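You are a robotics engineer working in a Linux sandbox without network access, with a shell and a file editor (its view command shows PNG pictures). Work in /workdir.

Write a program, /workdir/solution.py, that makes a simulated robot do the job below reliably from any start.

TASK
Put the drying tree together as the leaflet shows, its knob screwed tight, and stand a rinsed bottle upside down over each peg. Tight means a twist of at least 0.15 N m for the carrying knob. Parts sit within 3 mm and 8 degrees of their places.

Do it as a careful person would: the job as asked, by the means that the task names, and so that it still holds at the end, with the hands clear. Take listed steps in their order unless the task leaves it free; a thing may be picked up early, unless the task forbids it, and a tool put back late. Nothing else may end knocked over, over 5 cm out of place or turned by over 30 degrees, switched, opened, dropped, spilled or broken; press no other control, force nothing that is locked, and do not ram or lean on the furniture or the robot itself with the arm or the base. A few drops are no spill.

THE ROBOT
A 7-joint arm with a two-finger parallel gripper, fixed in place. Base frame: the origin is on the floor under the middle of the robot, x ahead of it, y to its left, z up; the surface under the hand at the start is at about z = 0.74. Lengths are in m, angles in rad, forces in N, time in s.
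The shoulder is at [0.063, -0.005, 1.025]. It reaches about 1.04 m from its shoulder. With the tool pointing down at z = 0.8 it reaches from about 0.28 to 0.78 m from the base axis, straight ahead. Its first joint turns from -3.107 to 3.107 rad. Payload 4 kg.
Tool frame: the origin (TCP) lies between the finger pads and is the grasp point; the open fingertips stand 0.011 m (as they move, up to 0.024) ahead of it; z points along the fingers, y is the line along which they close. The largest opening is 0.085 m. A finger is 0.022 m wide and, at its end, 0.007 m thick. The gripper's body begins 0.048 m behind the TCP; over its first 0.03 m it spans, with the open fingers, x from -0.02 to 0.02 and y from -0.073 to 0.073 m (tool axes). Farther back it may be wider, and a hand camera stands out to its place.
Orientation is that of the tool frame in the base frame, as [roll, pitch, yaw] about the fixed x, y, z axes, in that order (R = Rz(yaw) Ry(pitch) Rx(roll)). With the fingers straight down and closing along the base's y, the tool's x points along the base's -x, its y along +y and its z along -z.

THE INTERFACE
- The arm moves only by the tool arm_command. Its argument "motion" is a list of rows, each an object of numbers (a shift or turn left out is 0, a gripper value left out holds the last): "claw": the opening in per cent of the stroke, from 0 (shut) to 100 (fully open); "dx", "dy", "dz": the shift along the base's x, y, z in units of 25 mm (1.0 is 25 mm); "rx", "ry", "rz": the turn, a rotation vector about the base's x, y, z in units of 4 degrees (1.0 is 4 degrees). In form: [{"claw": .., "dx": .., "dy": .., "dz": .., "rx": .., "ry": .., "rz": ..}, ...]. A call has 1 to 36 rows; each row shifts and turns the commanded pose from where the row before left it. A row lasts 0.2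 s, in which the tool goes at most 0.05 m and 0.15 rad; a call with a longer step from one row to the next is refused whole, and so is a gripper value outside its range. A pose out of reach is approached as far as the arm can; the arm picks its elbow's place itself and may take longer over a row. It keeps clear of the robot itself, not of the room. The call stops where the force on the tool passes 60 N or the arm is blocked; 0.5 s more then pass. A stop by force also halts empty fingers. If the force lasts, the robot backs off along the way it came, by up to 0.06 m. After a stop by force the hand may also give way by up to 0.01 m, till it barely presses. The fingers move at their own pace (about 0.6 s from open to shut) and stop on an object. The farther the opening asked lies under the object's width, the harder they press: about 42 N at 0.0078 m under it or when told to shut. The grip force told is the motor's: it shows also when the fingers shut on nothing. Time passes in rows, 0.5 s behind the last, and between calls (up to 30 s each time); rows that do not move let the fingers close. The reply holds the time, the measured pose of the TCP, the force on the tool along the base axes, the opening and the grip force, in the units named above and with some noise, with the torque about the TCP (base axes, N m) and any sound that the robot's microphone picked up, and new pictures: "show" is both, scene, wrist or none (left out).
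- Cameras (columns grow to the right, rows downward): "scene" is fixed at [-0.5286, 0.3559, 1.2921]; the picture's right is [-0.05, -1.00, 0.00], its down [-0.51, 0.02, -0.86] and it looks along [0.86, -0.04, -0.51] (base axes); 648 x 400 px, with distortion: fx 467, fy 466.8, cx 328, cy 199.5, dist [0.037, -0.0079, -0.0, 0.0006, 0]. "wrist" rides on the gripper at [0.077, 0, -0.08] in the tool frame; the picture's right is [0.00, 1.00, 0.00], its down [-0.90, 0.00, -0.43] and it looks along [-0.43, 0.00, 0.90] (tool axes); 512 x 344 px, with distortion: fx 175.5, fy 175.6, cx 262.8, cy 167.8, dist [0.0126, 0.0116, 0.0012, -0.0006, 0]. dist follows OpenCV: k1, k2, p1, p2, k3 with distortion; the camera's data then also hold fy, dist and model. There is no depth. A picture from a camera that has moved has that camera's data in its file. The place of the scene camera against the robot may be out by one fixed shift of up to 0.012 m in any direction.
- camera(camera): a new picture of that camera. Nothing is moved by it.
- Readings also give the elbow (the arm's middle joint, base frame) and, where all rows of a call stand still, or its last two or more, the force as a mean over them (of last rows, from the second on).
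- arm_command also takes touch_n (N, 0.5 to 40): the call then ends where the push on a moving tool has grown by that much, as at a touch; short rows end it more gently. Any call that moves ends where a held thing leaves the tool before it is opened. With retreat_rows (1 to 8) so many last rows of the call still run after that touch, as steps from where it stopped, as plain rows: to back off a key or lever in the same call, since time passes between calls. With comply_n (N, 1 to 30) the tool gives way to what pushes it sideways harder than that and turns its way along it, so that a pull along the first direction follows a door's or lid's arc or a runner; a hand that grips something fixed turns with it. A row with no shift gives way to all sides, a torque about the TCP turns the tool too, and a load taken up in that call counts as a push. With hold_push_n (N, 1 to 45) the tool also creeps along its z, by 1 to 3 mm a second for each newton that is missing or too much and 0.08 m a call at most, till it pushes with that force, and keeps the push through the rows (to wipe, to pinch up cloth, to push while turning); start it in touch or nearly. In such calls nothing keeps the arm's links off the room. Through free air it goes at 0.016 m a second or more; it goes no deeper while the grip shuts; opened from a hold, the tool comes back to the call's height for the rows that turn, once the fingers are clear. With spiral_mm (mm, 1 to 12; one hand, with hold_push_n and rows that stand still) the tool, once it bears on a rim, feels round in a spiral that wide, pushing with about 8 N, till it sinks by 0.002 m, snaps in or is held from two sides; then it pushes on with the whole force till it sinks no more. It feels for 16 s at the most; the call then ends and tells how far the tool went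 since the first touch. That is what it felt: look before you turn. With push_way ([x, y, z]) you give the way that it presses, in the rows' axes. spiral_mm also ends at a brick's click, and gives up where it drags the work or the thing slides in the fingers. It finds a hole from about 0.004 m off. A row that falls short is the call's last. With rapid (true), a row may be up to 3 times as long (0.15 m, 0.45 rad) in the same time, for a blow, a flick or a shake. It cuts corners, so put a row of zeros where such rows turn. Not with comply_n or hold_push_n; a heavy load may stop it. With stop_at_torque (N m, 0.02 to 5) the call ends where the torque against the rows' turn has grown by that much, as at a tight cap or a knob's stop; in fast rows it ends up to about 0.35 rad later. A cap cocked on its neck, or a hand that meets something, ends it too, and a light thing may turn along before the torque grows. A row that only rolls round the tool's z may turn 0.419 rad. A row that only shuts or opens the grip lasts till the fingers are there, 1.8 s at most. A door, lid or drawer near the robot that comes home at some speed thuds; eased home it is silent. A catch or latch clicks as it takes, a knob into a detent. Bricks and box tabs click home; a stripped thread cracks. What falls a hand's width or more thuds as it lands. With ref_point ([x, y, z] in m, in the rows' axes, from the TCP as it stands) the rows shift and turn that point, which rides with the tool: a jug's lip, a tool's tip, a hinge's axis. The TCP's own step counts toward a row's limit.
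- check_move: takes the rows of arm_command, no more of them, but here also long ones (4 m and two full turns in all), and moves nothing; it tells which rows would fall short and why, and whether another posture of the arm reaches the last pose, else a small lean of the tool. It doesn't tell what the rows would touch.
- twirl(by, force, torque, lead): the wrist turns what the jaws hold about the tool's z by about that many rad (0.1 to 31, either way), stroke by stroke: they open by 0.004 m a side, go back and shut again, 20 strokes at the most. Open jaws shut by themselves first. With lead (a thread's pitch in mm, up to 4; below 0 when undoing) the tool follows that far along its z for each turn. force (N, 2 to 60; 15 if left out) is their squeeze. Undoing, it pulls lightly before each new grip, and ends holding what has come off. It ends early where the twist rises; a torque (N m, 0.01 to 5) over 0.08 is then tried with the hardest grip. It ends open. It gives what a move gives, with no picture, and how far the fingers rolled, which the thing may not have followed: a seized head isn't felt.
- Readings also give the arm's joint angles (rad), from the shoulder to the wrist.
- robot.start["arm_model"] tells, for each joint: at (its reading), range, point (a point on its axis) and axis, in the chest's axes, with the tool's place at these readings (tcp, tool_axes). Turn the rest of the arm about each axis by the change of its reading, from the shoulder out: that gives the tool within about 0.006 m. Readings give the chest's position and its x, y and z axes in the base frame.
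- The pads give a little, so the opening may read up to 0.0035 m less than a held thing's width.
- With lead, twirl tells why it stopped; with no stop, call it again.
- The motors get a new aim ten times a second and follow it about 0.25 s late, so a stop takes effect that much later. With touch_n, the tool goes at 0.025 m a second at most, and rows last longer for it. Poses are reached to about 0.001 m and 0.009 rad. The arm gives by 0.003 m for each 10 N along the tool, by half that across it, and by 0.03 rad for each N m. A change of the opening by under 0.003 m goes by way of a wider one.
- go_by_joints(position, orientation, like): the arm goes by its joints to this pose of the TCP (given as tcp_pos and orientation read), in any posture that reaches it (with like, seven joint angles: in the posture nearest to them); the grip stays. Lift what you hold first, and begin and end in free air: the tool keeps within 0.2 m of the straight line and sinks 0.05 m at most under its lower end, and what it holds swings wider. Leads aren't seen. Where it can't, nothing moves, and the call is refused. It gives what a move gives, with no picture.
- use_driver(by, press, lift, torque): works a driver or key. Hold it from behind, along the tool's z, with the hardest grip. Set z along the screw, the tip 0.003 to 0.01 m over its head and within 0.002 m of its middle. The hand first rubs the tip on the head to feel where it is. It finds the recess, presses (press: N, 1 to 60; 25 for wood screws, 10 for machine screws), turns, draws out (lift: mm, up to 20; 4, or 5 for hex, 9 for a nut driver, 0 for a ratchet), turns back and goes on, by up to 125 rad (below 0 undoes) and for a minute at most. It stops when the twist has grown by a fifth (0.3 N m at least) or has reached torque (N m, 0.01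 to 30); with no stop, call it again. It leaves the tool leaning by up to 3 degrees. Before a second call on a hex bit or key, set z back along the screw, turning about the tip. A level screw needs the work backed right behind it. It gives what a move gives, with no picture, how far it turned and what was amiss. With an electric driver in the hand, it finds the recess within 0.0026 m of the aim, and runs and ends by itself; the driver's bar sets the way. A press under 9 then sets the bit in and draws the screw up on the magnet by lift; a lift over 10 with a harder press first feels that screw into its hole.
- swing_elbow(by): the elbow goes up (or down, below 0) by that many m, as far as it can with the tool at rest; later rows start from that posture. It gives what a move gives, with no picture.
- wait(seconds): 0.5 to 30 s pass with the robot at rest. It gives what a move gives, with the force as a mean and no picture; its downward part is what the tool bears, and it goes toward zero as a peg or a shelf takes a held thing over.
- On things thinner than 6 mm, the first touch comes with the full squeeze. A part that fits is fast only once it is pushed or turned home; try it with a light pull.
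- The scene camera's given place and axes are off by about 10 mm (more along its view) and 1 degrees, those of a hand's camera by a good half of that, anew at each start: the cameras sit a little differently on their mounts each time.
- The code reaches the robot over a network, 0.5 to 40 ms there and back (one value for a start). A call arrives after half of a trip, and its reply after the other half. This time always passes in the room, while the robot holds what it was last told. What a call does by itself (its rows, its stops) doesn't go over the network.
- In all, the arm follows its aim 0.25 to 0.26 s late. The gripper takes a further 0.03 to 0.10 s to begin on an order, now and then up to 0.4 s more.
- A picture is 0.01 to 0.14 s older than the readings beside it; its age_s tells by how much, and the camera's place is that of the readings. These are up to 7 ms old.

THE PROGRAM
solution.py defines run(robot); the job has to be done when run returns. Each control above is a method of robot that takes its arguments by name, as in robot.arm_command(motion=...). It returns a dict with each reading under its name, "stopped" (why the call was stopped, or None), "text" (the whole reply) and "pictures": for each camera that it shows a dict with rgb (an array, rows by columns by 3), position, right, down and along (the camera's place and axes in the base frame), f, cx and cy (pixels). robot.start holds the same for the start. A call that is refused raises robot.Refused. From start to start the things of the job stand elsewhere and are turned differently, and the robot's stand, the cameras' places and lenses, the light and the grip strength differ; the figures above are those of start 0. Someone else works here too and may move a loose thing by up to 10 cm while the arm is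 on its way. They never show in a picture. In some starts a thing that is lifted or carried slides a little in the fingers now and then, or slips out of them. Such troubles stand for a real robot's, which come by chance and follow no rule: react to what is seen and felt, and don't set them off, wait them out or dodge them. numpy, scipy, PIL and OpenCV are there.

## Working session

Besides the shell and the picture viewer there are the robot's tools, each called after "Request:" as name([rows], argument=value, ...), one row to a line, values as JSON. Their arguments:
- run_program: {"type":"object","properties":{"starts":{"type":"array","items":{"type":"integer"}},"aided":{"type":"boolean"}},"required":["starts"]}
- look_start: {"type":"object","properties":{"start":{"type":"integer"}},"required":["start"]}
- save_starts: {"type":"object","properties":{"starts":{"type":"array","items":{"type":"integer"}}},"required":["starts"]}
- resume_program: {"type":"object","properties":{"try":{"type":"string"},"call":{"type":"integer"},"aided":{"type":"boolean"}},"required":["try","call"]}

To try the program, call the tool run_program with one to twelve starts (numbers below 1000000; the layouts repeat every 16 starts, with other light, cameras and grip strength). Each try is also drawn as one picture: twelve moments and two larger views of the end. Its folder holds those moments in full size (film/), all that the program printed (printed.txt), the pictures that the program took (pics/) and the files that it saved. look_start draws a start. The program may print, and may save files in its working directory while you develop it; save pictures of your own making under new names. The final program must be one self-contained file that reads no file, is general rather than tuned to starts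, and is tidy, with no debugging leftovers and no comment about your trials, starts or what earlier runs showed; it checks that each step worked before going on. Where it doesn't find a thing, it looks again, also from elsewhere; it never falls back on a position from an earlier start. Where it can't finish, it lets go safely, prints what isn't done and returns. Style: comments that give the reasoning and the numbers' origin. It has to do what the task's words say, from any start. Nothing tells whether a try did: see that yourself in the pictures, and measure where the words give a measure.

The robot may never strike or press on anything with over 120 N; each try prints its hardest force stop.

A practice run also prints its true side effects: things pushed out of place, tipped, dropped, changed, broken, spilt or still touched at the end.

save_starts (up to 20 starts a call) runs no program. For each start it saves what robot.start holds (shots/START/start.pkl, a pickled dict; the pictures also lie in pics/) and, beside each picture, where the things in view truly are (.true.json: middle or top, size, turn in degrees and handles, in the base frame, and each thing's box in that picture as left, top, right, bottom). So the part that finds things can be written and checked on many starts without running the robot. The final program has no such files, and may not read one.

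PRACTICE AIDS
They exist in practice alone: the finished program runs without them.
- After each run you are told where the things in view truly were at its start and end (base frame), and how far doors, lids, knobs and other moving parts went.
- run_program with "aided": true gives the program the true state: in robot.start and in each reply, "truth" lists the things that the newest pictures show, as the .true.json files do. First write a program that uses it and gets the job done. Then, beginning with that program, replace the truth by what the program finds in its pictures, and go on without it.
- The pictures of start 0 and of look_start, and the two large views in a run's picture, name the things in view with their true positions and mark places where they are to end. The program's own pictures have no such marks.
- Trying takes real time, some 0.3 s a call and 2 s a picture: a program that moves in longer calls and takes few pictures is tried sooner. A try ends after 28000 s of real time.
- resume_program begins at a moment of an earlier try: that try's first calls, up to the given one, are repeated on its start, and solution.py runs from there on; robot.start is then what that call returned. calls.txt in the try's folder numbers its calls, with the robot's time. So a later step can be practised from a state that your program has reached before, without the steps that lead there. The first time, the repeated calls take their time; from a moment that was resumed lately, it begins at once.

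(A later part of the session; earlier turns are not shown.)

```bash
cd /workdir && cat src/70_scout.py
```

```text
# --------------------------------------------------------------------------
# Getting about and looking round
# --------------------------------------------------------------------------

# How well a pose is known before a fit: shift x, y, z, then turn about them.
STANDING = (FREE, FREE, 1e-4, 1e-4, 1e-4, FREE)  # flat on the bench
LYING = (FREE, FREE, 0.001, 1e-4, 1e-4, FREE)  # level, on the bench or in a tray
RESTING = (FREE, FREE, 0.005, 0.1, 0.1, FREE)  # perhaps on a rim or another part
SEEN = (0.01, 0.01, 0.001, 0.008, 0.008, 0.2)  # found before; may have been nudged
SEATED = (0.0007, 0.0007, 0.0005, 0.008, 0.008, 0.04)  # within a bore's play
PEGGED = (0.002, 0.002, 0.0005, 0.008, 0.008, 0.04)  # within a bottle's play on its peg
VIEWING = 0.28  # tool height for looking round: the fingers clear the finished tree
TOUCH = 3  # N; the least that stands clear of the force reading's noise


class Scout:
    """Moves the hand through free air, and keeps the world up to date."""

    def __init__(self, robot):
        self.arm = Arm(robot)
        self.eye = Eye(robot.start["pictures"]["wrist"]["rgb"])
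        self.world = World(Chain(robot.start))
        self.things = self.world.things
        self.dish = None
        self.tree_moved = False
        self.lost_near = None  # where a part has gone missing

    def travel(self, goal, T):
        """Go to the tool pose T, in the posture goal, by a free route."""
        arm = self.arm
        if norm(difference(arm.T, T)[:3]) < 0.02 and abs(goal - arm.q).max() < 0.3:
            arm.line(T)
            return
        way = self.world.route(arm.q, goal, arm.width)
        # In legs short enough for the arm to go straight from joints to joints.
        stops = [q for a, b in itertools.pairwise(way) if abs(b - a).max() > 1e-6
                 for q in np.linspace(a, b, 2 + int(abs(b - a)[:6].max() / 0.9))[1:]]
        for q in stops:
            self.leg(q, T if q is stops[-1] else None)

    def leg(self, q, T=None, splits=2):
        """Go straight in the joints to q. The robot may find no way for a long
        leg and yet one for each half of it."""
        try:
            self.arm.by_joints(self.world.chain.forward(q[None])[0][0] if T is None else T, q)
        except Refusal:
            if splits == 0:
                raise
            self.leg((self.arm.q + q) / 2, None, splits - 1)
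            self.leg(q, T, splits - 1)

    def look(self):
        view, held = View(self.arm.picture(), self.eye), self.world.held
        if held:
            held.T = view.tool @ self.world.hold
            view.behind_load = view.cover(self.dish, [held]) < 1
        return view

    def look_from(self, point, side, tilt=0.0):
        """A picture from about this place, or none if the hand cannot go there."""
        options = [(hand_pose(point + UP * up + self.world.room.back * back, side + turn, tilt),
                    10 * (up + abs(back)) + abs(turn))
                   for up in (0, 0.04) for back in (0, -0.05) for turn in (0, -0.4, 0.4)]
        poses, costs = map(np.array, zip(*options))
        try:
            i, q = self.world.choose(poses, 0, self.arm.width, self.arm.q, costs)
            self.travel(q, poses[i])
        except Refusal:
            return []
        return [self.look()]

    def sides(self, point, turns):
        """Stations over a point, the camera turned by these angles from the
        bench's back, in the order that suits the wrist."""
        sense = np.sign(self.arm.q[6]) * DEG
        return [(point, bearing(self.world.room.back) + sense * turn) for turn in turns]

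    def match(self, thing, views):
        """View.match, over several pictures."""
        counts, shares = np.transpose([view.match(thing, self.things) for view in views])
        return counts.sum(), counts @ shares / max(counts.sum(), 1)

    def agrees(self, thing, view, share=0.7):
        count, found = view.match(thing, self.things)
        return count >= 20 and found >= share

    def look_round(self):
        """Pictures to all sides from where the hand starts, which is known to
        be free; 0.35 m over the bench it is above all that stands there."""
        arm, chain = self.arm, self.world.chain
        views = [self.look()]
        arm.line(shifted(arm.T, UP * max(0.0, TABLE + 0.35 - arm.T[2, 3])))
        out = arm.T[:3, 3] - chain.shoulder
        point = (chain.shoulder * (1, 1, 0) + min(0.44, norm(out[:2])) * heading(bearing(out)) +
                 UP * (TABLE + 0.35))
        for turn in np.sign(arm.q[6]) * np.array([90, 0, -90]) * DEG:
            T = hand_pose(point, bearing(out) + turn, 20 * DEG * (turn == 0))
            for swing in SWINGS:
                try:
                    arm.by_joints(T, chain.solve(T[None], swing)[0])
                except Refusal:
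                    continue
                views.append(self.look())
                break
        self.world.room = Room(views)
        return views

    def viewing(self):
        """The tool's height for looking round; a load hangs up to 0.1 m lower."""
        return VIEWING + 0.1 * bool(self.world.held)

    def stations(self, near):
        """Places to look from, all over the bench, the nearest to a point first."""
        room = self.world.room
        alongs = np.arange(room.ends[1] - 0.18, room.ends[0] + 0.1, -0.22)
        ahead = bearing(room.back)
        places = [(room.spot(along, depth, self.viewing()), ahead + turn * DEG, tilt * DEG)
                  for along in alongs
                  for depth, turn, tilt in ((0.18, 0, 15), (0.14, 80, 0), (0.22, -80, 0))]
        return sorted(places, key=lambda place: norm(place[0][:2] - near[:2]))

    def find_dish(self, views):
        """Find the dish and measure it from several sides. The first time,
        that also tells how the camera sits on the hand."""
        room, known = self.world.room, self.eye.calibrated
        near = (self.dish if known else self.arm).T[:3, 3]
        for station in self.stations(near)[:8]:
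            # Others move a thing by 0.1 m at most.
            places = [at for at in room.round_patches(views) if not known or norm(at - near) < 0.15]
            if places:
                if self.dish is None:
                    self.dish = Thing(DISH, pose(places[0]))
                    self.things.append(self.dish)
                self.move_tree(shifted(self.dish.T, places[0] - self.dish.T[:3, 3]))
                views = self.circle_dish()
                if len(views) >= 3 and self.measure_dish(views):
                    self.tree_moved = False
                    return views
            views = views[-1:] + self.look_from(*station)
        raise Trouble("the drip dish was not found")

    def circle_dish(self):
        """The post's width shows its turn. Steps of 67.5 degrees spread the
        views evenly over its faces, so that blur does not bias it."""
        room, place = self.world.room, self.dish.T[:3, 3]
        low = len(self.tree()) == 1 and not self.world.held  # 27 mm over the bare post
        stations = self.sides(place + UP * (0.2 if low else self.viewing()), (101, 34, -34, -101))
        if not self.eye.calibrated:  # the camera's own turn shows only from off the post's axis
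            stations += [(place + UP * VIEWING + 0.04 * room.back + along * room.right,
                          bearing(room.back), 15 * DEG) for along in (0.2, -0.17)]
        return [view for station in stations for view in self.look_from(*station)]

    def refind_dish(self):
        """Rise clear of the tree, wherever it is now, and look for it."""
        arm = self.arm
        arm.line(shifted(arm.T, UP * max(0.0, TABLE + self.viewing() - arm.T[2, 3])), touch_n=TOUCH)
        stations = self.sides(self.dish.T[:3, 3] + UP * self.viewing(), (90, -90))
        self.find_dish([view for station in stations for view in self.look_from(*station)])

    def tree(self):
        return [self.dish] + [thing for thing in self.things if thing.place]

    def move_tree(self, T):
        """The dish has the pose T; what is on it has gone along."""
        move = T @ inverse(self.dish.T)
        for thing in self.tree():
            thing.T = move @ thing.T

    def fit_tree(self, views, spread, reaches, **options):
        was = self.dish.T
        self.eye.fit([(self.dish, views, spread)], self.things, reaches, **options)
        found, self.dish.T = self.dish.T, was
        self.move_tree(found)

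    def measure_dish(self, views):
        first = not self.eye.calibrated
        self.fit_tree(views, STANDING, (14, 10, 6, 4, 3), mount=first, creases=False)
        counts, shares = np.transpose([view.match(self.dish, self.things) for view in views])
        found = np.sum(counts >= 20) >= 3 and shares[counts >= 20].min() >= 0.6
        if first:
            self.eye.calibrated, self.eye.mount = found, self.eye.mount if found else np.eye(4)
            for view in views:
                view.place()
        if found:
            self.eye.fit_turn(self.tree(), views[:4], self.things)
            self.fit_tree(views, (*STANDING[:5], 0.05), (4, 3, 2, 2), mount=first)
            self.fit_stars(views)
        return found

    def fit_stars(self, views):
        stars = [thing for thing in self.tree() if thing.shape.paint == "green"]
        for star in stars:
            self.eye.fit([(star, views, SEATED)], self.things, (7, 4, 2, 2), creases=False)
        return stars

    def see_tree(self, view):
        """Refit the dish and the stars on it, and see that they have not moved.
        If they had, hardly any of their outline would lie on an edge."""
        before = {thing: thing.T for thing in self.tree()}
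        self.fit_tree([view], (0.002, 0.002, 1e-4, 1e-4, 1e-4, 0.005), (6, 4, 2, 2))
        marks = [self.dish] + self.fit_stars([view])
        counts, shares = np.transpose([view.match(thing, self.things) for thing in marks])
        shift = norm(self.dish.T[:3, 3] - before[self.dish][:3, 3])
        share = counts @ shares / max(counts.sum(), 1)
        # Seen at a slant, the tree's distance comes out up to 2 mm wrong.
        slanted = view.tool[2, 2] > -np.cos(40 * DEG)
        if counts.sum() < 40 or share < 0.6 or slanted and shift < 0.0025:
            for thing, T in before.items():
                thing.T = T
        if counts.sum() >= 40 and (share < 0.35 or shift > 0.005):
            self.tree_moved = True
            raise Trouble("the dish is no longer where it was")

    def missing(self):
        return [shape for shape, count in KIT if len(self.world.all(shape)) < count]

    def detect(self, views):
        """Add the missing parts that two or more of these pictures agree on.
        A print on a leaflet is flat and small, and the other kit's parts have
        other outlines, so these fail."""
        for shape in self.missing():
            guesses = [(score, T, view) for view in views for score, T in view.guesses(shape)]
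            for _, T, view in sorted(guesses, key=lambda guess: -guess[0])[:50]:
                thing = Thing(shape, T)
                if shape in self.missing() and self.could_be(thing):
                    if self.confirm(thing, view, views) and self.could_be(thing):
                        self.things.append(thing)

    def could_be(self, thing):
        """On the bench, and not where one of its kind is known to be?"""
        return self.world.room.on_bench(thing.middle(), -0.01) and all(
            norm(other.middle() - thing.middle()) > 0.028 for other in self.world.all(thing.shape))

    def confirm(self, thing, view, views):
        """Fit a guess from one picture to the others."""
        starts = [thing.T]
        if 45 * DEG < lean(thing.T) < 135 * DEG:  # a footprint hardly tells end from end
            middle = pose(thing.middle())
            starts.append(middle @ yawed(np.pi) @ inverse(middle) @ thing.T)
        fits = []
        for thing.T in starts:
            self.eye.fit([(thing, [view], RESTING)], self.things, (8, 5, 3), creases=False)
            if not self.agrees(thing, view, 0.5):
                continue
            seen_in = sorted(views, key=lambda v: -v.match(thing, self.things)[0])[:4]
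            self.eye.fit([(thing, seen_in, RESTING)], self.things, (8, 5, 3, 2), creases=False)
            good = [v for v in seen_in if self.agrees(thing, v)]
            # A strip of white paper or floor can have four fifths of a lying
            # sleeve's outline, in the odd picture.
            strip = thing.shape is SLEEVE and lean(thing.T) > 45 * DEG
            if len(good) >= 2 and not (strip and self.match(thing, seen_in)[1] < 0.8):
                fits.append((len(good) * self.match(thing, good)[1], thing.T, good))
        if fits:
            _, thing.T, good = max(fits, key=lambda fit: fit[0])
            self.settle(thing, good)
        return bool(fits)

    def settle(self, thing, views):
        """Height and lean are measured poorly. So a part that seems to rest
        nearly flat is taken to do just that, unless it fits worse by a tenth."""
        was, share, axis = thing.T, self.match(thing, views)[1], thing.T[:3, 2]
        for tilt, height, _ in thing.shape.rests:
            if abs(lean(was) - tilt) < 8 * DEG:
                flat = np.cos(tilt) * UP + np.sin(tilt) * heading(bearing(axis))
                thing.T = nudged(was, np.r_[UP * (TABLE + height - was[2, 3]), np.cross(axis, flat)])
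                spread = LYING if tilt == 90 * DEG else STANDING
                self.eye.fit([(thing, views, spread)], self.things, (8, 5, 3, 2), creases=False)
                if self.match(thing, views)[1] < share - 0.1:
                    thing.T = was

    def search(self, near, views=(), most=9):
        """Look for whatever is missing, beginning near a point."""
        views, self.lost_near = list(views), None
        for station in self.stations(near)[:most]:
            self.detect(views[-8:])
            if not self.missing():
                return
            views += self.look_from(*station)
        self.detect(views[-8:])

    def survey(self):
        """Find the bench, the dish and all the parts."""
        self.arm.claw(STROKE)
        wide = self.look_round()
        views = self.find_dish(wide)
        for view in wide:
            view.place()
        room = self.world.room = Room(wide + views)
        middle = self.dish.T[:3, 3] @ room.right
        for along in (middle - 0.36, room.ends[1] - 0.16):
            views += self.look_from(room.spot(along, 0.19, VIEWING), bearing(room.back), 15 * DEG)
        self.world.room = Room(wide + views)
        self.search(self.dish.T[:3, 3], views)

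    def track(self, thing, views, spread=SEEN, least=0.6):
        """Refit a thing in new pictures. Tells whether it is still about there."""
        was = thing.T
        self.eye.fit([(thing, views, spread)], self.things, (10, 6, 3, 2), creases=False)
        count, share = self.match(thing, views)
        if count < 12 or share < least:
            thing.T = was
        return thing.T is not was

    def lose(self, thing, why):
        """Strike a part off; it will be looked for anew."""
        self.things.remove(thing)
        self.lost_near = thing.middle()
        raise Trouble(f"the {thing.shape.name} {why}")
```

```bash
cd /workdir && cat src/80_job.py
```

```text
# --------------------------------------------------------------------------
# Handling
# --------------------------------------------------------------------------

# Once a part is on its post, rubbing pushes with up to 3 N (then the dish
# slides), and that is no reason to stop.
RUBBING = 6


class Place:
    """Where one part belongs: at a point in the axes of the part that bears
    it, down a post or peg that ends at the height top."""

    def __init__(self, shape, base, point, top):
        self.shape, self.base, self.point = shape, base, np.array(point)
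        self.depth = top - point[2]

    def seats(self):
        """The part's pose there, in all the ways in which it may be turned."""
        seat = upright(self.base.T @ pose(self.point))
        return np.array([seat @ yawed(angle * DEG)
                         for angle in range(0, 360, 360 // (self.shape.turns or 24))])

    def distance(self, thing):
        return norm(thing.middle() - Thing(self.shape, self.seats()[0]).middle())

    def holds(self, thing):
        """A part that is down on its post or peg has less play than the task's
        3 mm and 8 degrees; one that is not is off by far more. Pictures may
        add 3 mm."""
        turn = min(norm(difference(seat, thing.T)[3:]) for seat in self.seats())
        return (self.distance(thing) < 0.006 and
                (turn if self.shape.paint == "green" else lean(thing.T)) < 8 * DEG)


class Hand(Scout):
    """Takes parts and puts them down, looking before and after each step."""

    def __init__(self, robot):
        super().__init__(robot)
        # The held part's pose in tool axes, as gripped or after the last slide;
        # the pose that fitted the picture best then, and how well.
        self.first_hold = self.seeming_hold = self.first_score = None
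        self.taken = None  # how it lay, and the tool's pose and posture there

    @contextmanager
    def dip(self):
        """Whatever happens down there, the hand comes straight up again."""
        arm, top = self.arm, self.arm.T[2, 3]
        try:
            yield
        finally:
            arm.line(shifted(arm.T, UP * (top - arm.T[2, 3])), step=0.014)

    def hover(self, T):
        """How far a part with this pose has to be lifted: off the post, if need be."""
        on_post = norm((T - self.dish.T)[:2, 3]) < 0.02
        return max(HOVER, on_post * (TABLE + STUD_TOP + 0.02 - T[2, 3]))

    def pick(self, place):
        """A loose part for this place, with a grip and the posture over it.
        One that is in the way there goes first; then far ones, while the tree
        leaves the most ways open."""
        world = self.world
        loose = sorted(world.all(place.shape, mounted=False), key=lambda thing: (
            place.distance(thing) > 0.07,
            world.doubt * world.dice.random() - norm(thing.middle() - world.chain.shoulder)))
        for thing in loose:
            with suppress(Refusal):
                return thing, *world.plan(thing, self.hover(thing.T), place.seats(),
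                                          place.depth + HEADROOM)
        raise Trouble(f"no {place.shape.name} that can be gripped was found")

    def take(self, thing, grip, q):
        """Grip a loose part and lift it."""
        arm, world, shape = self.arm, self.world, thing.shape
        width, planned, hover = opening(shape), thing.T, UP * self.hover(thing.T)
        arm.claw(width)
        self.travel(q, shifted(planned @ grip, hover))
        view = self.look()
        if not self.track(thing, [view]):
            self.lose(thing, "is no longer where it was")
        self.settle(thing, [view])
        change = difference(planned, thing.T)
        if norm(change[:3]) > 0.01 or norm(change[3:]) > 8 * DEG:
            raise Trouble(f"the {shape.name} has moved")
        T = thing.T @ grip
        if shape is SLEEVE:  # only its bore tells how it is turned
            self.eye.fit_turn([thing], [view], self.things)
        if not arm.can_reach(T):
            raise Trouble(f"the arm cannot reach the {shape.name} that way")
        arm.line(shifted(T, hover))
        with self.dip():
            if not arm.line(T, touch_n=TOUCH):
                raise Trouble(f"the hand touched something on its way to the {shape.name}")
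            arm.claw(0)
            if abs(arm.width - shape.width) > 0.005:
                arm.claw(width)
                raise Trouble(f"the fingers did not close on the {shape.name}")
            # Closing pads centre the part and set its axis square to them.
            hold = inverse(arm.T) @ thing.T
            point, axis = min(apply(hold, np.array(shape.grips)), key=norm), hold[:3, 2]
            hold = pose(point * (1, 0, 1), np.cross(axis, axis * (1, 0, 1))) @ shifted(hold, -point)
            world.held, world.hold, self.first_hold = thing, hold, hold
            self.taken = arm.T @ hold, T, q
            self.first_score, self.seeming_hold = self.fit_held(self.look(), hold, 0.004, 0.07, 8)
        self.check_grip()

    def check_grip(self):
        """See that the part is still between the fingers."""
        arm, world, thing = self.arm, self.world, self.world.held
        if thing and (arm.reply["stopped"] or arm.width < thing.shape.width - 0.004):
            arm.claw(0)
            if arm.width < 0.003:
                thing.T, world.held = arm.T @ world.hold, None
                self.lose(thing, "slipped out of the fingers")

    def fit_held(self, view, hold, slide=0.001, swing=0.012, reach=4):
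        """Fit the held part, which can slide and swing between the pads, may
        roll about the stretch that is gripped, and hardly moves in any other
        way. Gives the fit's score and the part's pose in tool axes."""
        thing, tool = self.world.held, view.tool
        thing.T = tool @ hold
        # The spread about the TCP in tool axes, carried over to the part's origin.
        lever, axis = thing.T[:3, 3] - tool[:3, 3], thing.T[:3, 2]
        M = np.kron(np.eye(2), tool[:3, :3])
        M[:3, 3:] = np.cross(tool[:3, :3].T, lever).T
        spread = M * (slide, 0.0005, slide, 0.008, swing, 0.008)
        roll = 0.05 * np.r_[np.cross(axis, lever), axis]
        reaches = [r for r in (12, 8, 4, 3, 2, 2) if r <= reach]
        self.eye.fit([(thing, [view], spread @ spread.T + np.outer(roll, roll))],
                     self.things, reaches)
        return view.closeness(thing, self.things), inverse(tool) @ thing.T

    def see_held(self, view):
        """Measure how the part sits in the fingers. So near the lens, a small
        error of the camera's place looks like a slide. So slides are measured
        against the picture taken on gripping, and believed only where they fit
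        clearly better; a swing only where it fits better still."""
        world, seeming = self.world, self.seeming_hold
        score = self.fit_held(view, seeming)[0]
        if score < max(self.first_score - 0.1, 0.5):
            slides = [pose((x, 0, z)) for x, z in [(0, 0), (0, 0.008), (0.008, 0), (-0.008, 0)]]
            swings = [pose(turn=(0, angle * DEG, 0)) for angle in (7, -7, 15, -15)]
            bar = max(score + 0.12, 0.5)
            for starts, swing in ((slides, 0.012), (slides + swings, 0.1)):
                slid = max((self.fit_held(view, start @ seeming, 0.006, swing, 12)
                            for start in starts), key=lambda fit: fit[0])
                if slid[0] > bar:
                    score, self.seeming_hold = slid
                    bar = score + 0.04
            if self.seeming_hold is not seeming:
                self.first_hold = self.first_hold @ inverse(seeming) @ self.seeming_hold
        if score > 0.4:
            world.hold = self.fit_held(view, self.first_hold)[1]
        world.held.T = view.tool @ world.hold
        if score <= 0.4:
            raise Trouble(f"the {world.held.shape.name} does not show in the fingers as it should")

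    def release(self):
        thing = self.world.held
        thing.T, self.world.held = self.arm.T @ self.world.hold, None
        self.arm.claw(opening(thing.shape))

    def set_down(self):
        """Put the held part back where it was taken from; failing that, take
        the hand back to where it gripped, which was free."""
        arm, world = self.arm, self.world
        rest, T, q = self.taken
        turns = np.arange(-180, 180, 15) * DEG if world.held.shape.turns == 0 else np.zeros(1)
        poses = np.array([rest @ yawed(turn) @ inverse(world.hold) for turn in turns])
        with suppress(Refusal):
            i, q = world.choose(poses, self.hover(rest), opening(world.held.shape), arm.q, abs(turns))
            T = poses[i]
        self.travel(q, shifted(T, UP * self.hover(rest)))
        with self.dip():
            if arm.line(shifted(T, UP * 0.005), touch_n=TOUCH):
                arm.line(shifted(T, UP * -0.002), step=0.001, touch_n=TOUCH)
            self.release()

    def force(self):
        """The mean force on the tool at rest; it is good to 0.3 N."""
        return np.array(self.arm.call("wait", seconds=0.5)["mean force"])

    def engaged(self):
        """Whether the held part is on its post, and not on top of it: lifted
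        by a hair and moved sideways, it then meets the post."""
        arm, T = self.arm, self.arm.T
        across = heading(bearing(T[:3, 1]))  # the pads bear this way best
        pushes = []
        for side in (1, -1):
            arm.line(shifted(T, 0.0015 * UP + 0.0022 * side * across))
            pushes.append(-self.force() @ across)
        arm.line(T)
        return pushes[0] - pushes[1] > 1.5

    def put(self, place):
        """Slide the held part down its post or peg, and let go."""
        arm, world, thing = self.arm, self.world, self.world.held
        name, top = thing.shape.name, place.depth
        i, q = world.choose(place.seats() @ inverse(world.hold), top + HEADROOM,
                            opening(thing.shape), arm.q)

        def aim(height):
            return shifted(place.seats()[i] @ inverse(world.hold), UP * height)

        def measure():
            self.check_grip()
            view = self.look()
            self.see_held(view)
            self.see_tree(view)
            return difference(aim(0), arm.T)

        def lower(start, aside):
            """In stages, since each takes out what the one before went astray;
            the square post begins 16 mm under the top. The last one creeps."""
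            stages = [(z, 0.005) for z in (top - 0.006, top - 0.013, top - 0.026) if 0.003 < z < start]
            for z, step in stages + [(0.003, 0.005), (-0.001, 0.001)]:
                limit = RUBBING if arm.T[2, 3] < aim(top - 0.022)[2, 3] else TOUCH
                if not arm.line(shifted(aim(z), aside), step=step, touch_n=limit):
                    break

        self.travel(q, aim(top + HEADROOM))
        with self.dip():
            for _ in range(5):
                off = measure()
                if norm(off[:2]) < 0.002 and off[2] < top + 0.013 and norm(off[3:]) < 2 * DEG:
                    break
                arm.line(aim(top + 0.01), step=0.01, touch_n=TOUCH)
            else:
                raise Trouble(f"the {name} could not be lined up")
            unloaded, aside = np.array(arm.reply["mean force"]), np.zeros(3)
            for catch in range(7):
                lower(off[2], aside)
                off = measure()
                push = (arm.reply["mean force"] - unloaded) * (1, 1, 0)
                # A held part's height is known to some 3 mm. The knob goes only
                # 8 mm down its stud, so there the hand feels for it as well.
                if off[2] < 0.005 and (top > 0.02 or self.engaged()):
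                    break
                # Give way to a post that pushes sideways. On a flat end, feel
                # round in steps of about a bore's play.
                if norm(push) > 1:
                    aside = off[:3] * (1, 1, 0) + 0.001 * push / norm(push)
                else:
                    aside = 0.0005 * (2 + catch // 2) * heading(catch * 144 * DEG)
                arm.line(shifted(aim(max(off[2], 0) + 0.002), aside))
            else:
                self.tree_moved = True  # for all that is known
                raise Trouble(f"the {name} caught {1000 * off[2]:.0f} mm over its seat")
            self.release()
            thing.T, thing.place = place.seats()[i], place

    def sits(self, thing, views, least=0.5):
        """Whether these pictures show a part in its place."""
        was = thing.T
        if not (self.track(thing, views, PEGGED if thing.shape is BOTTLE else SEATED, least) and
                thing.place.holds(thing)):
            thing.T = was
        return thing.T is not was

    def inspect(self, thing):
        """See that a part has stayed in its place. Where the picture from
        here leaves doubt, look from three more sides."""
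        view = self.look()
        self.see_tree(view)
        if not self.sits(thing, [view]):
            self.judge(thing)

    def look_over(self, point):
        stations = self.sides(point * (1, 1, 0) + UP * (TABLE + VIEWING), (110, 0, -110))
        views = [view for station in stations for view in self.look_from(*station)]
        if not views:
            raise Trouble("the hand cannot get over the tree")
        for view in views:
            self.see_tree(view)
        return views

    def judge(self, thing):
        views = self.look_over(thing.middle())
        if self.sits(thing, views):
            return
        if not self.track(thing, views, RESTING):
            self.lose(thing, "is not to be seen in its place")
        if not thing.place.holds(thing):
            thing.place = None
            raise Trouble(f"the {thing.shape.name} does not sit right")


# --------------------------------------------------------------------------
# The job
# --------------------------------------------------------------------------

ATTEMPTS = 10  # for each step
TWIST = 0.25  # N m; 0.15 is asked for, and the wrist's reading is noisy
LEAD = 1.25  # mm a turn, as for an M8 stud


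class Job(Hand):

    def __init__(self, robot):
        super().__init__(robot)
        self.home = self.arm.q, self.arm.T
        self.tight = False
        self.failed_puts = 0  # with the present grip
        self.vain_searches = 0

    def persist(self, step, *arguments):
        """Do a step. After a trouble, find out how things stand and try anew,
        with other grips and ways. Tells whether the step was done."""
        for attempt in range(ATTEMPTS):
            self.world.doubt = 0.15 * attempt
            try:
                self.check_grip()
                if self.tree_moved:
                    self.refind_dish()
                step(*arguments)
                return True
            except Trouble as trouble:
                print(f"Trouble: {trouble}")
        return False

    def occupant(self, place):
        return next((thing for thing in self.things if thing.place is place), None)

    def recover(self, place):
        """Look for a part that has gone missing. If that was near its place,
        it may have dropped into it."""
        near, seat = self.lost_near, place.seats()[0]
        if norm((near - seat[:3, 3])[:2]) < 0.04:
            views = self.look_over(seat[:3, 3])
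            thing = Thing(place.shape, seat)
            thing.place = place
            if self.sits(thing, views, 0.7):
                self.things.append(thing)
        self.search(near)

    def fill(self, place):
        """Bring a part to its place, from wherever the last attempt ended."""
        world = self.world
        if world.held and (self.failed_puts >= 3 or world.held.shape is not place.shape):
            self.set_down()
        if self.lost_near is not None and not world.held:
            self.recover(place)
        if not world.held and not self.occupant(place):
            if not world.all(place.shape, mounted=False) and self.vain_searches < 2:
                self.search(self.dish.T[:3, 3], most=24)
                self.vain_searches += not world.all(place.shape, mounted=False)
            self.take(*self.pick(place))
            self.failed_puts = 0
        if world.held:
            self.failed_puts += 1
            self.put(place)
        self.inspect(self.occupant(place))

    def tighten(self, place):
        """Screw the knob down, the hand in line with the post."""
        arm, world = self.arm, self.world
        if not self.occupant(place):
            self.fill(place)
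        knob = self.occupant(place)
        poses, costs = grips(knob)
        poses = poses[costs == 0]
        i, q = world.choose(upright(knob.T) @ poses, 0.04, opening(KNOB), arm.q)
        arm.claw(opening(KNOB))
        self.travel(q, shifted(upright(knob.T) @ poses[i], UP * 0.04))
        self.see_tree(self.look())
        T = upright(knob.T) @ poses[i]
        T[:2, 3] = self.dish.T[:2, 3]
        with self.dip():
            arm.line(shifted(T, UP * 0.025))
            if not arm.line(T, touch_n=TOUCH):
                raise Trouble("the hand touched something on its way to the knob")
            # The thread takes 35 rad, and a call gives some 15.
            for _ in range(5):
                stopped = arm.call("twirl", by=31, force=20, torque=TWIST, lead=LEAD)["stopped"]
                if stopped:
                    break
            knob.T = shifted(knob.T, UP * (arm.T[2, 3] - T[2, 3]))
            arm.claw(opening(KNOB))
        view = self.look()
        self.see_tree(view)
        self.track(knob, [view], (0.0005, 0.0005, 0.005, 0.008, 0.008, FREE))
        proud = knob.T[2, 3] - (place.seats()[0][2, 3] - THREAD)
        if "rose to the torque" not in (stopped or "") or proud > 0.0025:
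            raise Trouble(f"the knob stands {1000 * proud:.0f} mm high; turning ended so: {stopped}")
        place.point[2] -= THREAD
        self.tight = True

    def pegs(self, star):
        """A star's pegs. The hand comes at them best from the left or right,
        so those in front and behind go first, while it is still free there."""
        out = heading(bearing(star.T[:3, 3] - self.world.chain.shoulder))
        places = [Place(BOTTLE, star, (x, y, DISC_TOP), PEG_TOP) for x, y, _ in star.shape.grips]
        return sorted(places, key=lambda place: -abs(star.T[:3, :3] @ place.point @ out))

    def finish(self, pegs):
        """Look at all the bottles once more, and put right what is not."""
        for place in pegs:
            if not self.occupant(place):
                self.fill(place)
        views = self.look_over(self.dish.T[:3, 3])
        for thing in self.world.all(BOTTLE, mounted=True):
            if self.match(thing, views)[0] >= 40 and not self.sits(thing, views):
                self.judge(thing)

    def work(self):
        """The leaflet's steps in their order. Each rests on the one before,
        except that one bottle does not depend on another."""
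        self.survey()
        places = [Place(shape, self.dish, (0, 0, height), STUD_TOP) for shape, height in STACK]
        steps = [(self.fill, place) for place in places] + [(self.tighten, places[-1])]
        if all(self.persist(*step) for step in steps):
            pegs = [peg for place in places[::2] for peg in self.pegs(self.occupant(place))]
            for place in pegs:
                self.persist(self.fill, place)
            self.persist(self.finish, pegs)

    def withdraw(self):
        """Let go of anything that is held, and go back to where the hand began."""
        if self.world.held:
            self.set_down()
        if self.world.room:
            self.travel(*self.home)

    def report(self):
        undone = [f"{count - len(self.world.all(shape, mounted=True))} x {shape.name} not in place"
                  for shape, count in KIT if len(self.world.all(shape, mounted=True)) < count]
        undone += ["knob not tight"] * (not self.tight) + ["hand not empty"] * bool(self.world.held)
        print("Not done: " + "; ".join(undone) if undone else "The tree and all its bottles are up.")


def run(robot):
    job = Job(robot)
    try:
        job.work()
    except Trouble as trouble:
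        print(f"Stopped: {trouble}")
    job.tree_moved = False  # no need to look for the dish any more
    job.persist(job.withdraw)
    job.report()
```

```bash
cd /workdir && cat src/x_dev.py build.py ed.py lg.py sl.py h1.py; ls runs; ls runs/011_start4 | head -30; nproc
```

```text
# ---------------- development only ----------------
import pickle as _pk, time as _tm, builtins as _b, os as _os, traceback as _tb
np.set_printoptions(precision=1,suppress=True,linewidth=200)
_LOG=open('log.txt','w'); _S={'n':0,'t0':_tm.time(),'truth':[],'job':None,'aim':None}
_NAMES={'drip dish':DISH,'large peg star':LARGE_STAR,'small peg star':SMALL_STAR,'spacer sleeve':SLEEVE,'carrying knob':KNOB,'rinsed bottle':BOTTLE}
_MID={'drip dish':.081,'large peg star':.031,'small peg star':.031,'spacer sleeve':.035,'carrying knob':.034,'bottle':.0554}
def _log(*a): _b.print(*a,file=_LOG,flush=True)
def print(*a): _log('PRINT',*a); _b.print('[%d]'%_S['n'],*a)
_KEYS={'stopped','text','clock','tcp_pos','orientation','wrist_force','wrist_torque','gripper_width','grasp_force','joint angles','elbow','chest position','chest axes','pictures','truth',"joints allow a turn about the tool's z of",'mean force'}
_call=Arm.call
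def _c(self,name,**k):
    T0=self.T; _S['n']+=1; aim,_S['aim']=_S['aim'],None
    try: r=_call(self,name,**k)
    except Trouble as e: _log('  %d'%_S['n'],'REFUSED',name,e,np.round(self.q,2).tolist(),'->',np.round(k.get('like',0),2).tolist()); raise
    if 'truth' in r: _S['truth']=r['truth']
    m=k.get('motion',[{}])
    if 'show' in k: _pk.dump({a:b for a,b in r.items() if a!='pictures'}|{'pictures':{'wrist':r['pictures']['wrist']|{'rgb':cv2.imencode('.png',r['pictures']['wrist']['rgb'])[1]}}},open('r_%03d.pkl'%_S['n'],'wb'))
    _log('  %d'%_S['n'],'%.0fs'%r['clock'],name[:5],'claw%.0f'%m[0]['claw'] if 'claw' in m[0] else '','pic' if 'show' in k else '','touch' if 'touch_n' in k else '','d',difference(T0,self.T)[:3]*1e3,
         *(['res',difference(aim,self.T)*[1e3,1e3,1e3,57,57,57]] if aim is not None else []),*(['q',np.round(self.q,2).tolist()] if name[0]=='g' else []),'z%.1f'%((self.T[2,3]-TABLE)*1e3),'F',r.get('mean force',r['wrist_force']),'w%.1f'%(r['gripper_width']*1e3),(r['stopped'] or '')[:110],*[f'{a}:{str(r[a])[:120]}' for a in r if a not in _KEYS])
    return r
Arm.call=_c
def _err(t):
    c=apply(t.T,UP*_MID[t.shape.name]); L=[u for u in _S['truth'] if _NAMES.get(u['name']) is t.shape]
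    if not L: return t.shape.name[:6]+' -'
    u=min(L,key=lambda u:norm(c-u['centre']))
    return '%s %s lean %.1f/%s%s'%(t.shape.name[:6],(c-u['centre'])*1e3,lean(t.T)/DEG,u['tilt'],' yaw %.1f'%(wrapped(bearing(t.T[:3,0])-u['yaw']*DEG,np.pi/2)/DEG) if t.shape.turns else '')
def _wrap(cls,name,after=None,before=None):
    f=getattr(cls,name,None)
    if f is None: return
    def g(self,*a,**k):
        if before: before(self,*a,**k)
        try: return f(self,*a,**k)
        finally:
            if after:
                try: after(self,*a,**k)
                except Exception: _log(_tb.format_exc())
    setattr(cls,name,g)
def _state(self,tag):
    _pk.dump(dict(n=_S['n'],mount=self.eye.mount,gains=self.eye.gains,things=[(t.shape.name,t.T,t.place is not None,t is self.world.held) for t in self.things],hold=self.world.hold,first=self.first_hold,seeming=self.seeming_hold,score=self.first_score,room=self.world.room.__dict__ if tag!='held' else None,q=self.arm.q),open('st_%03d_%s.pkl'%(_S['n'],tag),'wb'))
def _off(t): return ('off',(t.middle()-Thing(t.shape,t.place.seats()[0]).middle())*1e3) if t.place else ()
def _a_track(self,t,V,*a,**k): _log('  TRACK',_err(t),*['%d/%.2f'%v.match(t,self.things) for v in V],*_off(t)); _state(self,'track')
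def _b_held(self,v): _S['hold']=self.world.hold; _S['first']=self.first_hold; _state(self,'held')
def _a_held(self,v):
    t=self.world.held
    if t: _log('  HELD',_err(t),'%d/%.2f'%v.match(t,self.things),'cl %.2f/%.2f'%(v.closeness(t,self.things),self.first_score),'change',difference(_S['hold'],self.world.hold)*[1e3,1e3,1e3,57,57,57],'SLID' if self.first_hold is not _S['first'] else '')
def _a_tree(self,v): _log('  TREE',*[_err(t)+' %d/%.2f'%v.match(t,self.things) for t in self.tree() if t.shape.paint in('green','grey')])
_wrap(Arm,'line',None,lambda s,T,*a,**k:_S.update(aim=T))
_wrap(Arm,'can_reach',None,lambda s,T:_S.update(n=_S['n']+1))
_wrap(Job,'track',_a_track); _wrap(Job,'settle',lambda s,t,V:len(V)==1 and _log('  SETTLE',_err(t),'%d/%.2f'%s.match(t,V))); _wrap(Job,'see_held',_a_held,_b_held); _wrap(Job,'see_tree',_a_tree)
_wrap(Job,'survey',lambda s:_log('SURVEY missing',[m.name for m in s.missing()],difference(np.eye(4),s.eye.mount)*1e3))
_wrap(Job,'search',lambda s,*a,**k:(_log('SEARCH missing',[m.name for m in s.missing()]),_state(s,'search')))
_wrap(Job,'find_dish',lambda s,*a,**k:_log('DISH',_err(s.dish) if s.dish else None))
_wrap(Job,'pick',None,lambda s,*a:_state(s,'pick'))
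_wrap(Job,'take',None,lambda s,t,*a:_log('TAKE',t.shape.name,t.middle()*1e3,'lean %.0f'%(lean(t.T)/DEG),'real %.0fs'%(_tm.time()-_S['t0'])))
_wrap(Job,'put',None,lambda s,p:_log('PUT at',p.point*1e3,'slant %.0f camz %.2f'%(180-lean(s.world.hold)/DEG,s.world.hold[0,2])))
_wrap(Job,'take',lambda s,*a:s.world.held and _log('  SEEMING',difference(s.first_hold,s.seeming_hold)*[1e3,1e3,1e3,57,57,57],'%.2f'%s.first_score))
_wrap(Job,'set_down',None,lambda s:_log('SET DOWN'))
_wrap(Job,'tighten',None,lambda s,*a:_log('TIGHTEN'))
_wrap(Job,'finish',None,lambda s,*a:_log('FINISH'))
_wrap(Job,'report',None,lambda s,*a:_b.print('real %.0fs, sim %.0fs, %d calls'%(_tm.time()-_S['t0'],s.arm.reply['clock'],_S['n'])))
import glob,sys
s=''.join(open(f).read() for f in sorted(glob.glob('/workdir/src/[0-8]*.py')))
s=s.rstrip('\n')+'\n'
open('/workdir/core.py','w').write(s)
if len(sys.argv)>1:
    open('/workdir/solution.py','w').write(s+(open('/workdir/src/'+sys.argv[1]).read() if sys.argv[1]!='final' else ''))
def sub(f,a,b):
    s=open(f).read(); assert s.count(a)==1,(f,a,s.count(a)); open(f,'w').write(s.replace(a,b))
def between(f,a,b,new):
    s=open(f).read(); i=s.index(a); j=s.index(b,i); open(f,'w').write(s[:i]+new+s[j:])
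B,H,E,R,A,P,S,J,X=['src/'+n+'.py' for n in ('10_base','20_shapes','30_eye','40_room','50_arm','60_plan','70_scout','80_job','x_dev')]
# python3 lg.py run from to : log lines between call numbers
import sys,re
run,a,b=sys.argv[1],int(sys.argv[2]),int(sys.argv[3]); n=0; pat=sys.argv[4] if len(sys.argv)>4 else ''
for l in open(f'runs/{run}/log.txt'):
    m=re.match(r'  (\d+) ',l)
    if m: n=int(m.group(1))
    if a<=n<=b and re.search(pat,l): print(re.sub(r'\s+',' ',l.replace('arm_c','').replace(': the force on the tool changed by as much as was asked; the commanded pose',''))[:190])
# true slides: the held part's true middle in tool axes, minus what the grip gave
from h1 import *
MID={'large peg star':.031,'small peg star':.031,'spacer sleeve':.035,'carrying knob':.034,'bottle':.0554}
for run in sys.argv[1:]:
    last=None; out=[]
    for f in sorted(glob.glob(f'runs/{run}/st_*_held.pkl')):
        s=pickle.load(open(f,'rb')); n=s['n']; r=pickle.load(open(f'runs/{run}/r_{n:03d}.pkl','rb'))
        nm=[t[0] for t in s['things'] if t[3]][0]; T=tool_pose(r)
        est=apply(s['first'],UP*MID[nm]); L=[apply(inverse(T),np.array(u['centre'])) for u in r['truth'] if NAMES.get(u['name']) is SH[nm]]
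        if not L: continue
        c=min(L,key=lambda c:norm(c-est))
        key=(nm,tuple(np.round([t[1] for t in s['things'] if not t[2] and not t[3] and t[0]!='drip dish'][0][:2,3],4)) if any(not t[2] and not t[3] and t[0]!='drip dish' for t in s['things']) else 0,sum(t[2] for t in s['things']))
        if key!=last: ref=est; out.append(f'\n  {n} {nm[:5]}'); last=key
        out.append(str(np.round((c-ref)*1e3).astype(int).tolist()).replace(' ',''))
    print(run,*out[:400])
from dv import *
import glob,sys
SH={x.name:x for x in NAMES.values()}
def reply(run,n):
    r=pickle.load(open(f'runs/{run}/r_{n:03d}.pkl','rb')); r['pictures']['wrist']['rgb']=cv2.imdecode(r['pictures']['wrist']['rgb'],1); return r
def load(run,n,tag='*'):
    L=sorted(glob.glob(f'runs/{run}/st_*_{tag}.pkl'),key=lambda f:abs(int(f.split('st_')[-1][:3])-n-0.1))
    s=pickle.load(open(L[0],'rb')); r=reply(run,n)
    eye=Eye(r['pictures']['wrist']['rgb']); eye.gains=s['gains']; eye.mount=s['mount']; eye.calibrated=True
    v=View(r,eye); things=[];held=None
    for nm,T,m,h in s['things']:
        t=Thing(SH[nm],T); t.place=m or None; things.append(t)
        if h: held=t; t.T=v.tool@s['hold']
    return s,eye,v,things,held
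002_start0
003_start0
004_start0
005_start0
006_start0
007_start10
007_start12
007_start15
007_start2
007_start4
007_start5
007_start6
007_start7
008_start0
008_start12
008_start13
008_start15
008_start2
008_start5
008_start7
008_start9
009_start0
010_start1
010_start2
010_start3
010_start4
011_start10
011_start11
011_start12
011_start13
011_start14
011_start3
011_start4
011_start5
011_start6
011_start7
011_start8
011_start9
calls.txt
film
film.png
log.txt
pics
printed.txt
r_002.pkl
r_005.pkl
r_007.pkl
r_009.pkl
r_011.pkl
r_013.pkl
r_015.pkl
r_017.pkl
r_019.pkl
r_021.pkl
r_023.pkl
r_026.pkl
r_030.pkl
r_039.pkl
r_041.pkl
r_047.pkl
r_050.pkl
r_053.pkl
r_061.pkl
r_063.pkl
r_070.pkl
r_073.pkl
r_075.pkl
r_077.pkl
2
```

```bash
cd /workdir && grep -l " wait " runs/*/log.txt | head; grep -h "wait" runs/*/calls.txt | head -3; grep -rn "mean force" runs/00[2-6]*/printed.txt | head -3; cat runs/011_start4/calls.txt | head -5
```

```text
3 4.8 s wait
4 5.8 s wait
5 6.8 s wait
runs/004_start0/printed.txt:3:wait 4.8 [0.3 0.2 0.6] [4. 1. 3.] None [-0.5, -0.2, -0.3] [0.02, -0.01, 0.0] 0.038 0.1 ['mean force:[-0.11, -0.08, -0.05]']
runs/004_start0/printed.txt:4:wait 5.8 [0.3 0.2 0.6] [4. 1. 3.] None [0.2, -0.1, -0.8] [0.01, 0.05, 0.01] 0.038 0.0 ['mean force:[0.07, -0.09, -0.1]']
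runs/004_start0/printed.txt:5:wait 6.8 [0.3 0.2 0.6] [4. 1. 3.] None [0.0, -0.1, 0.1] [0.0, -0.02, 0.0] 0.038 0.1 ['mean force:[0.21, -0.26, 0.11]']
1 0.8 s arm_command
2 1.5 s arm_command
3 2.5 s arm_command
4 3.4 s go_by_joints
5 4.1 s arm_command
```

```bash
cd /workdir && python3 build.py x_dev.py
```

```text
(no output)
```

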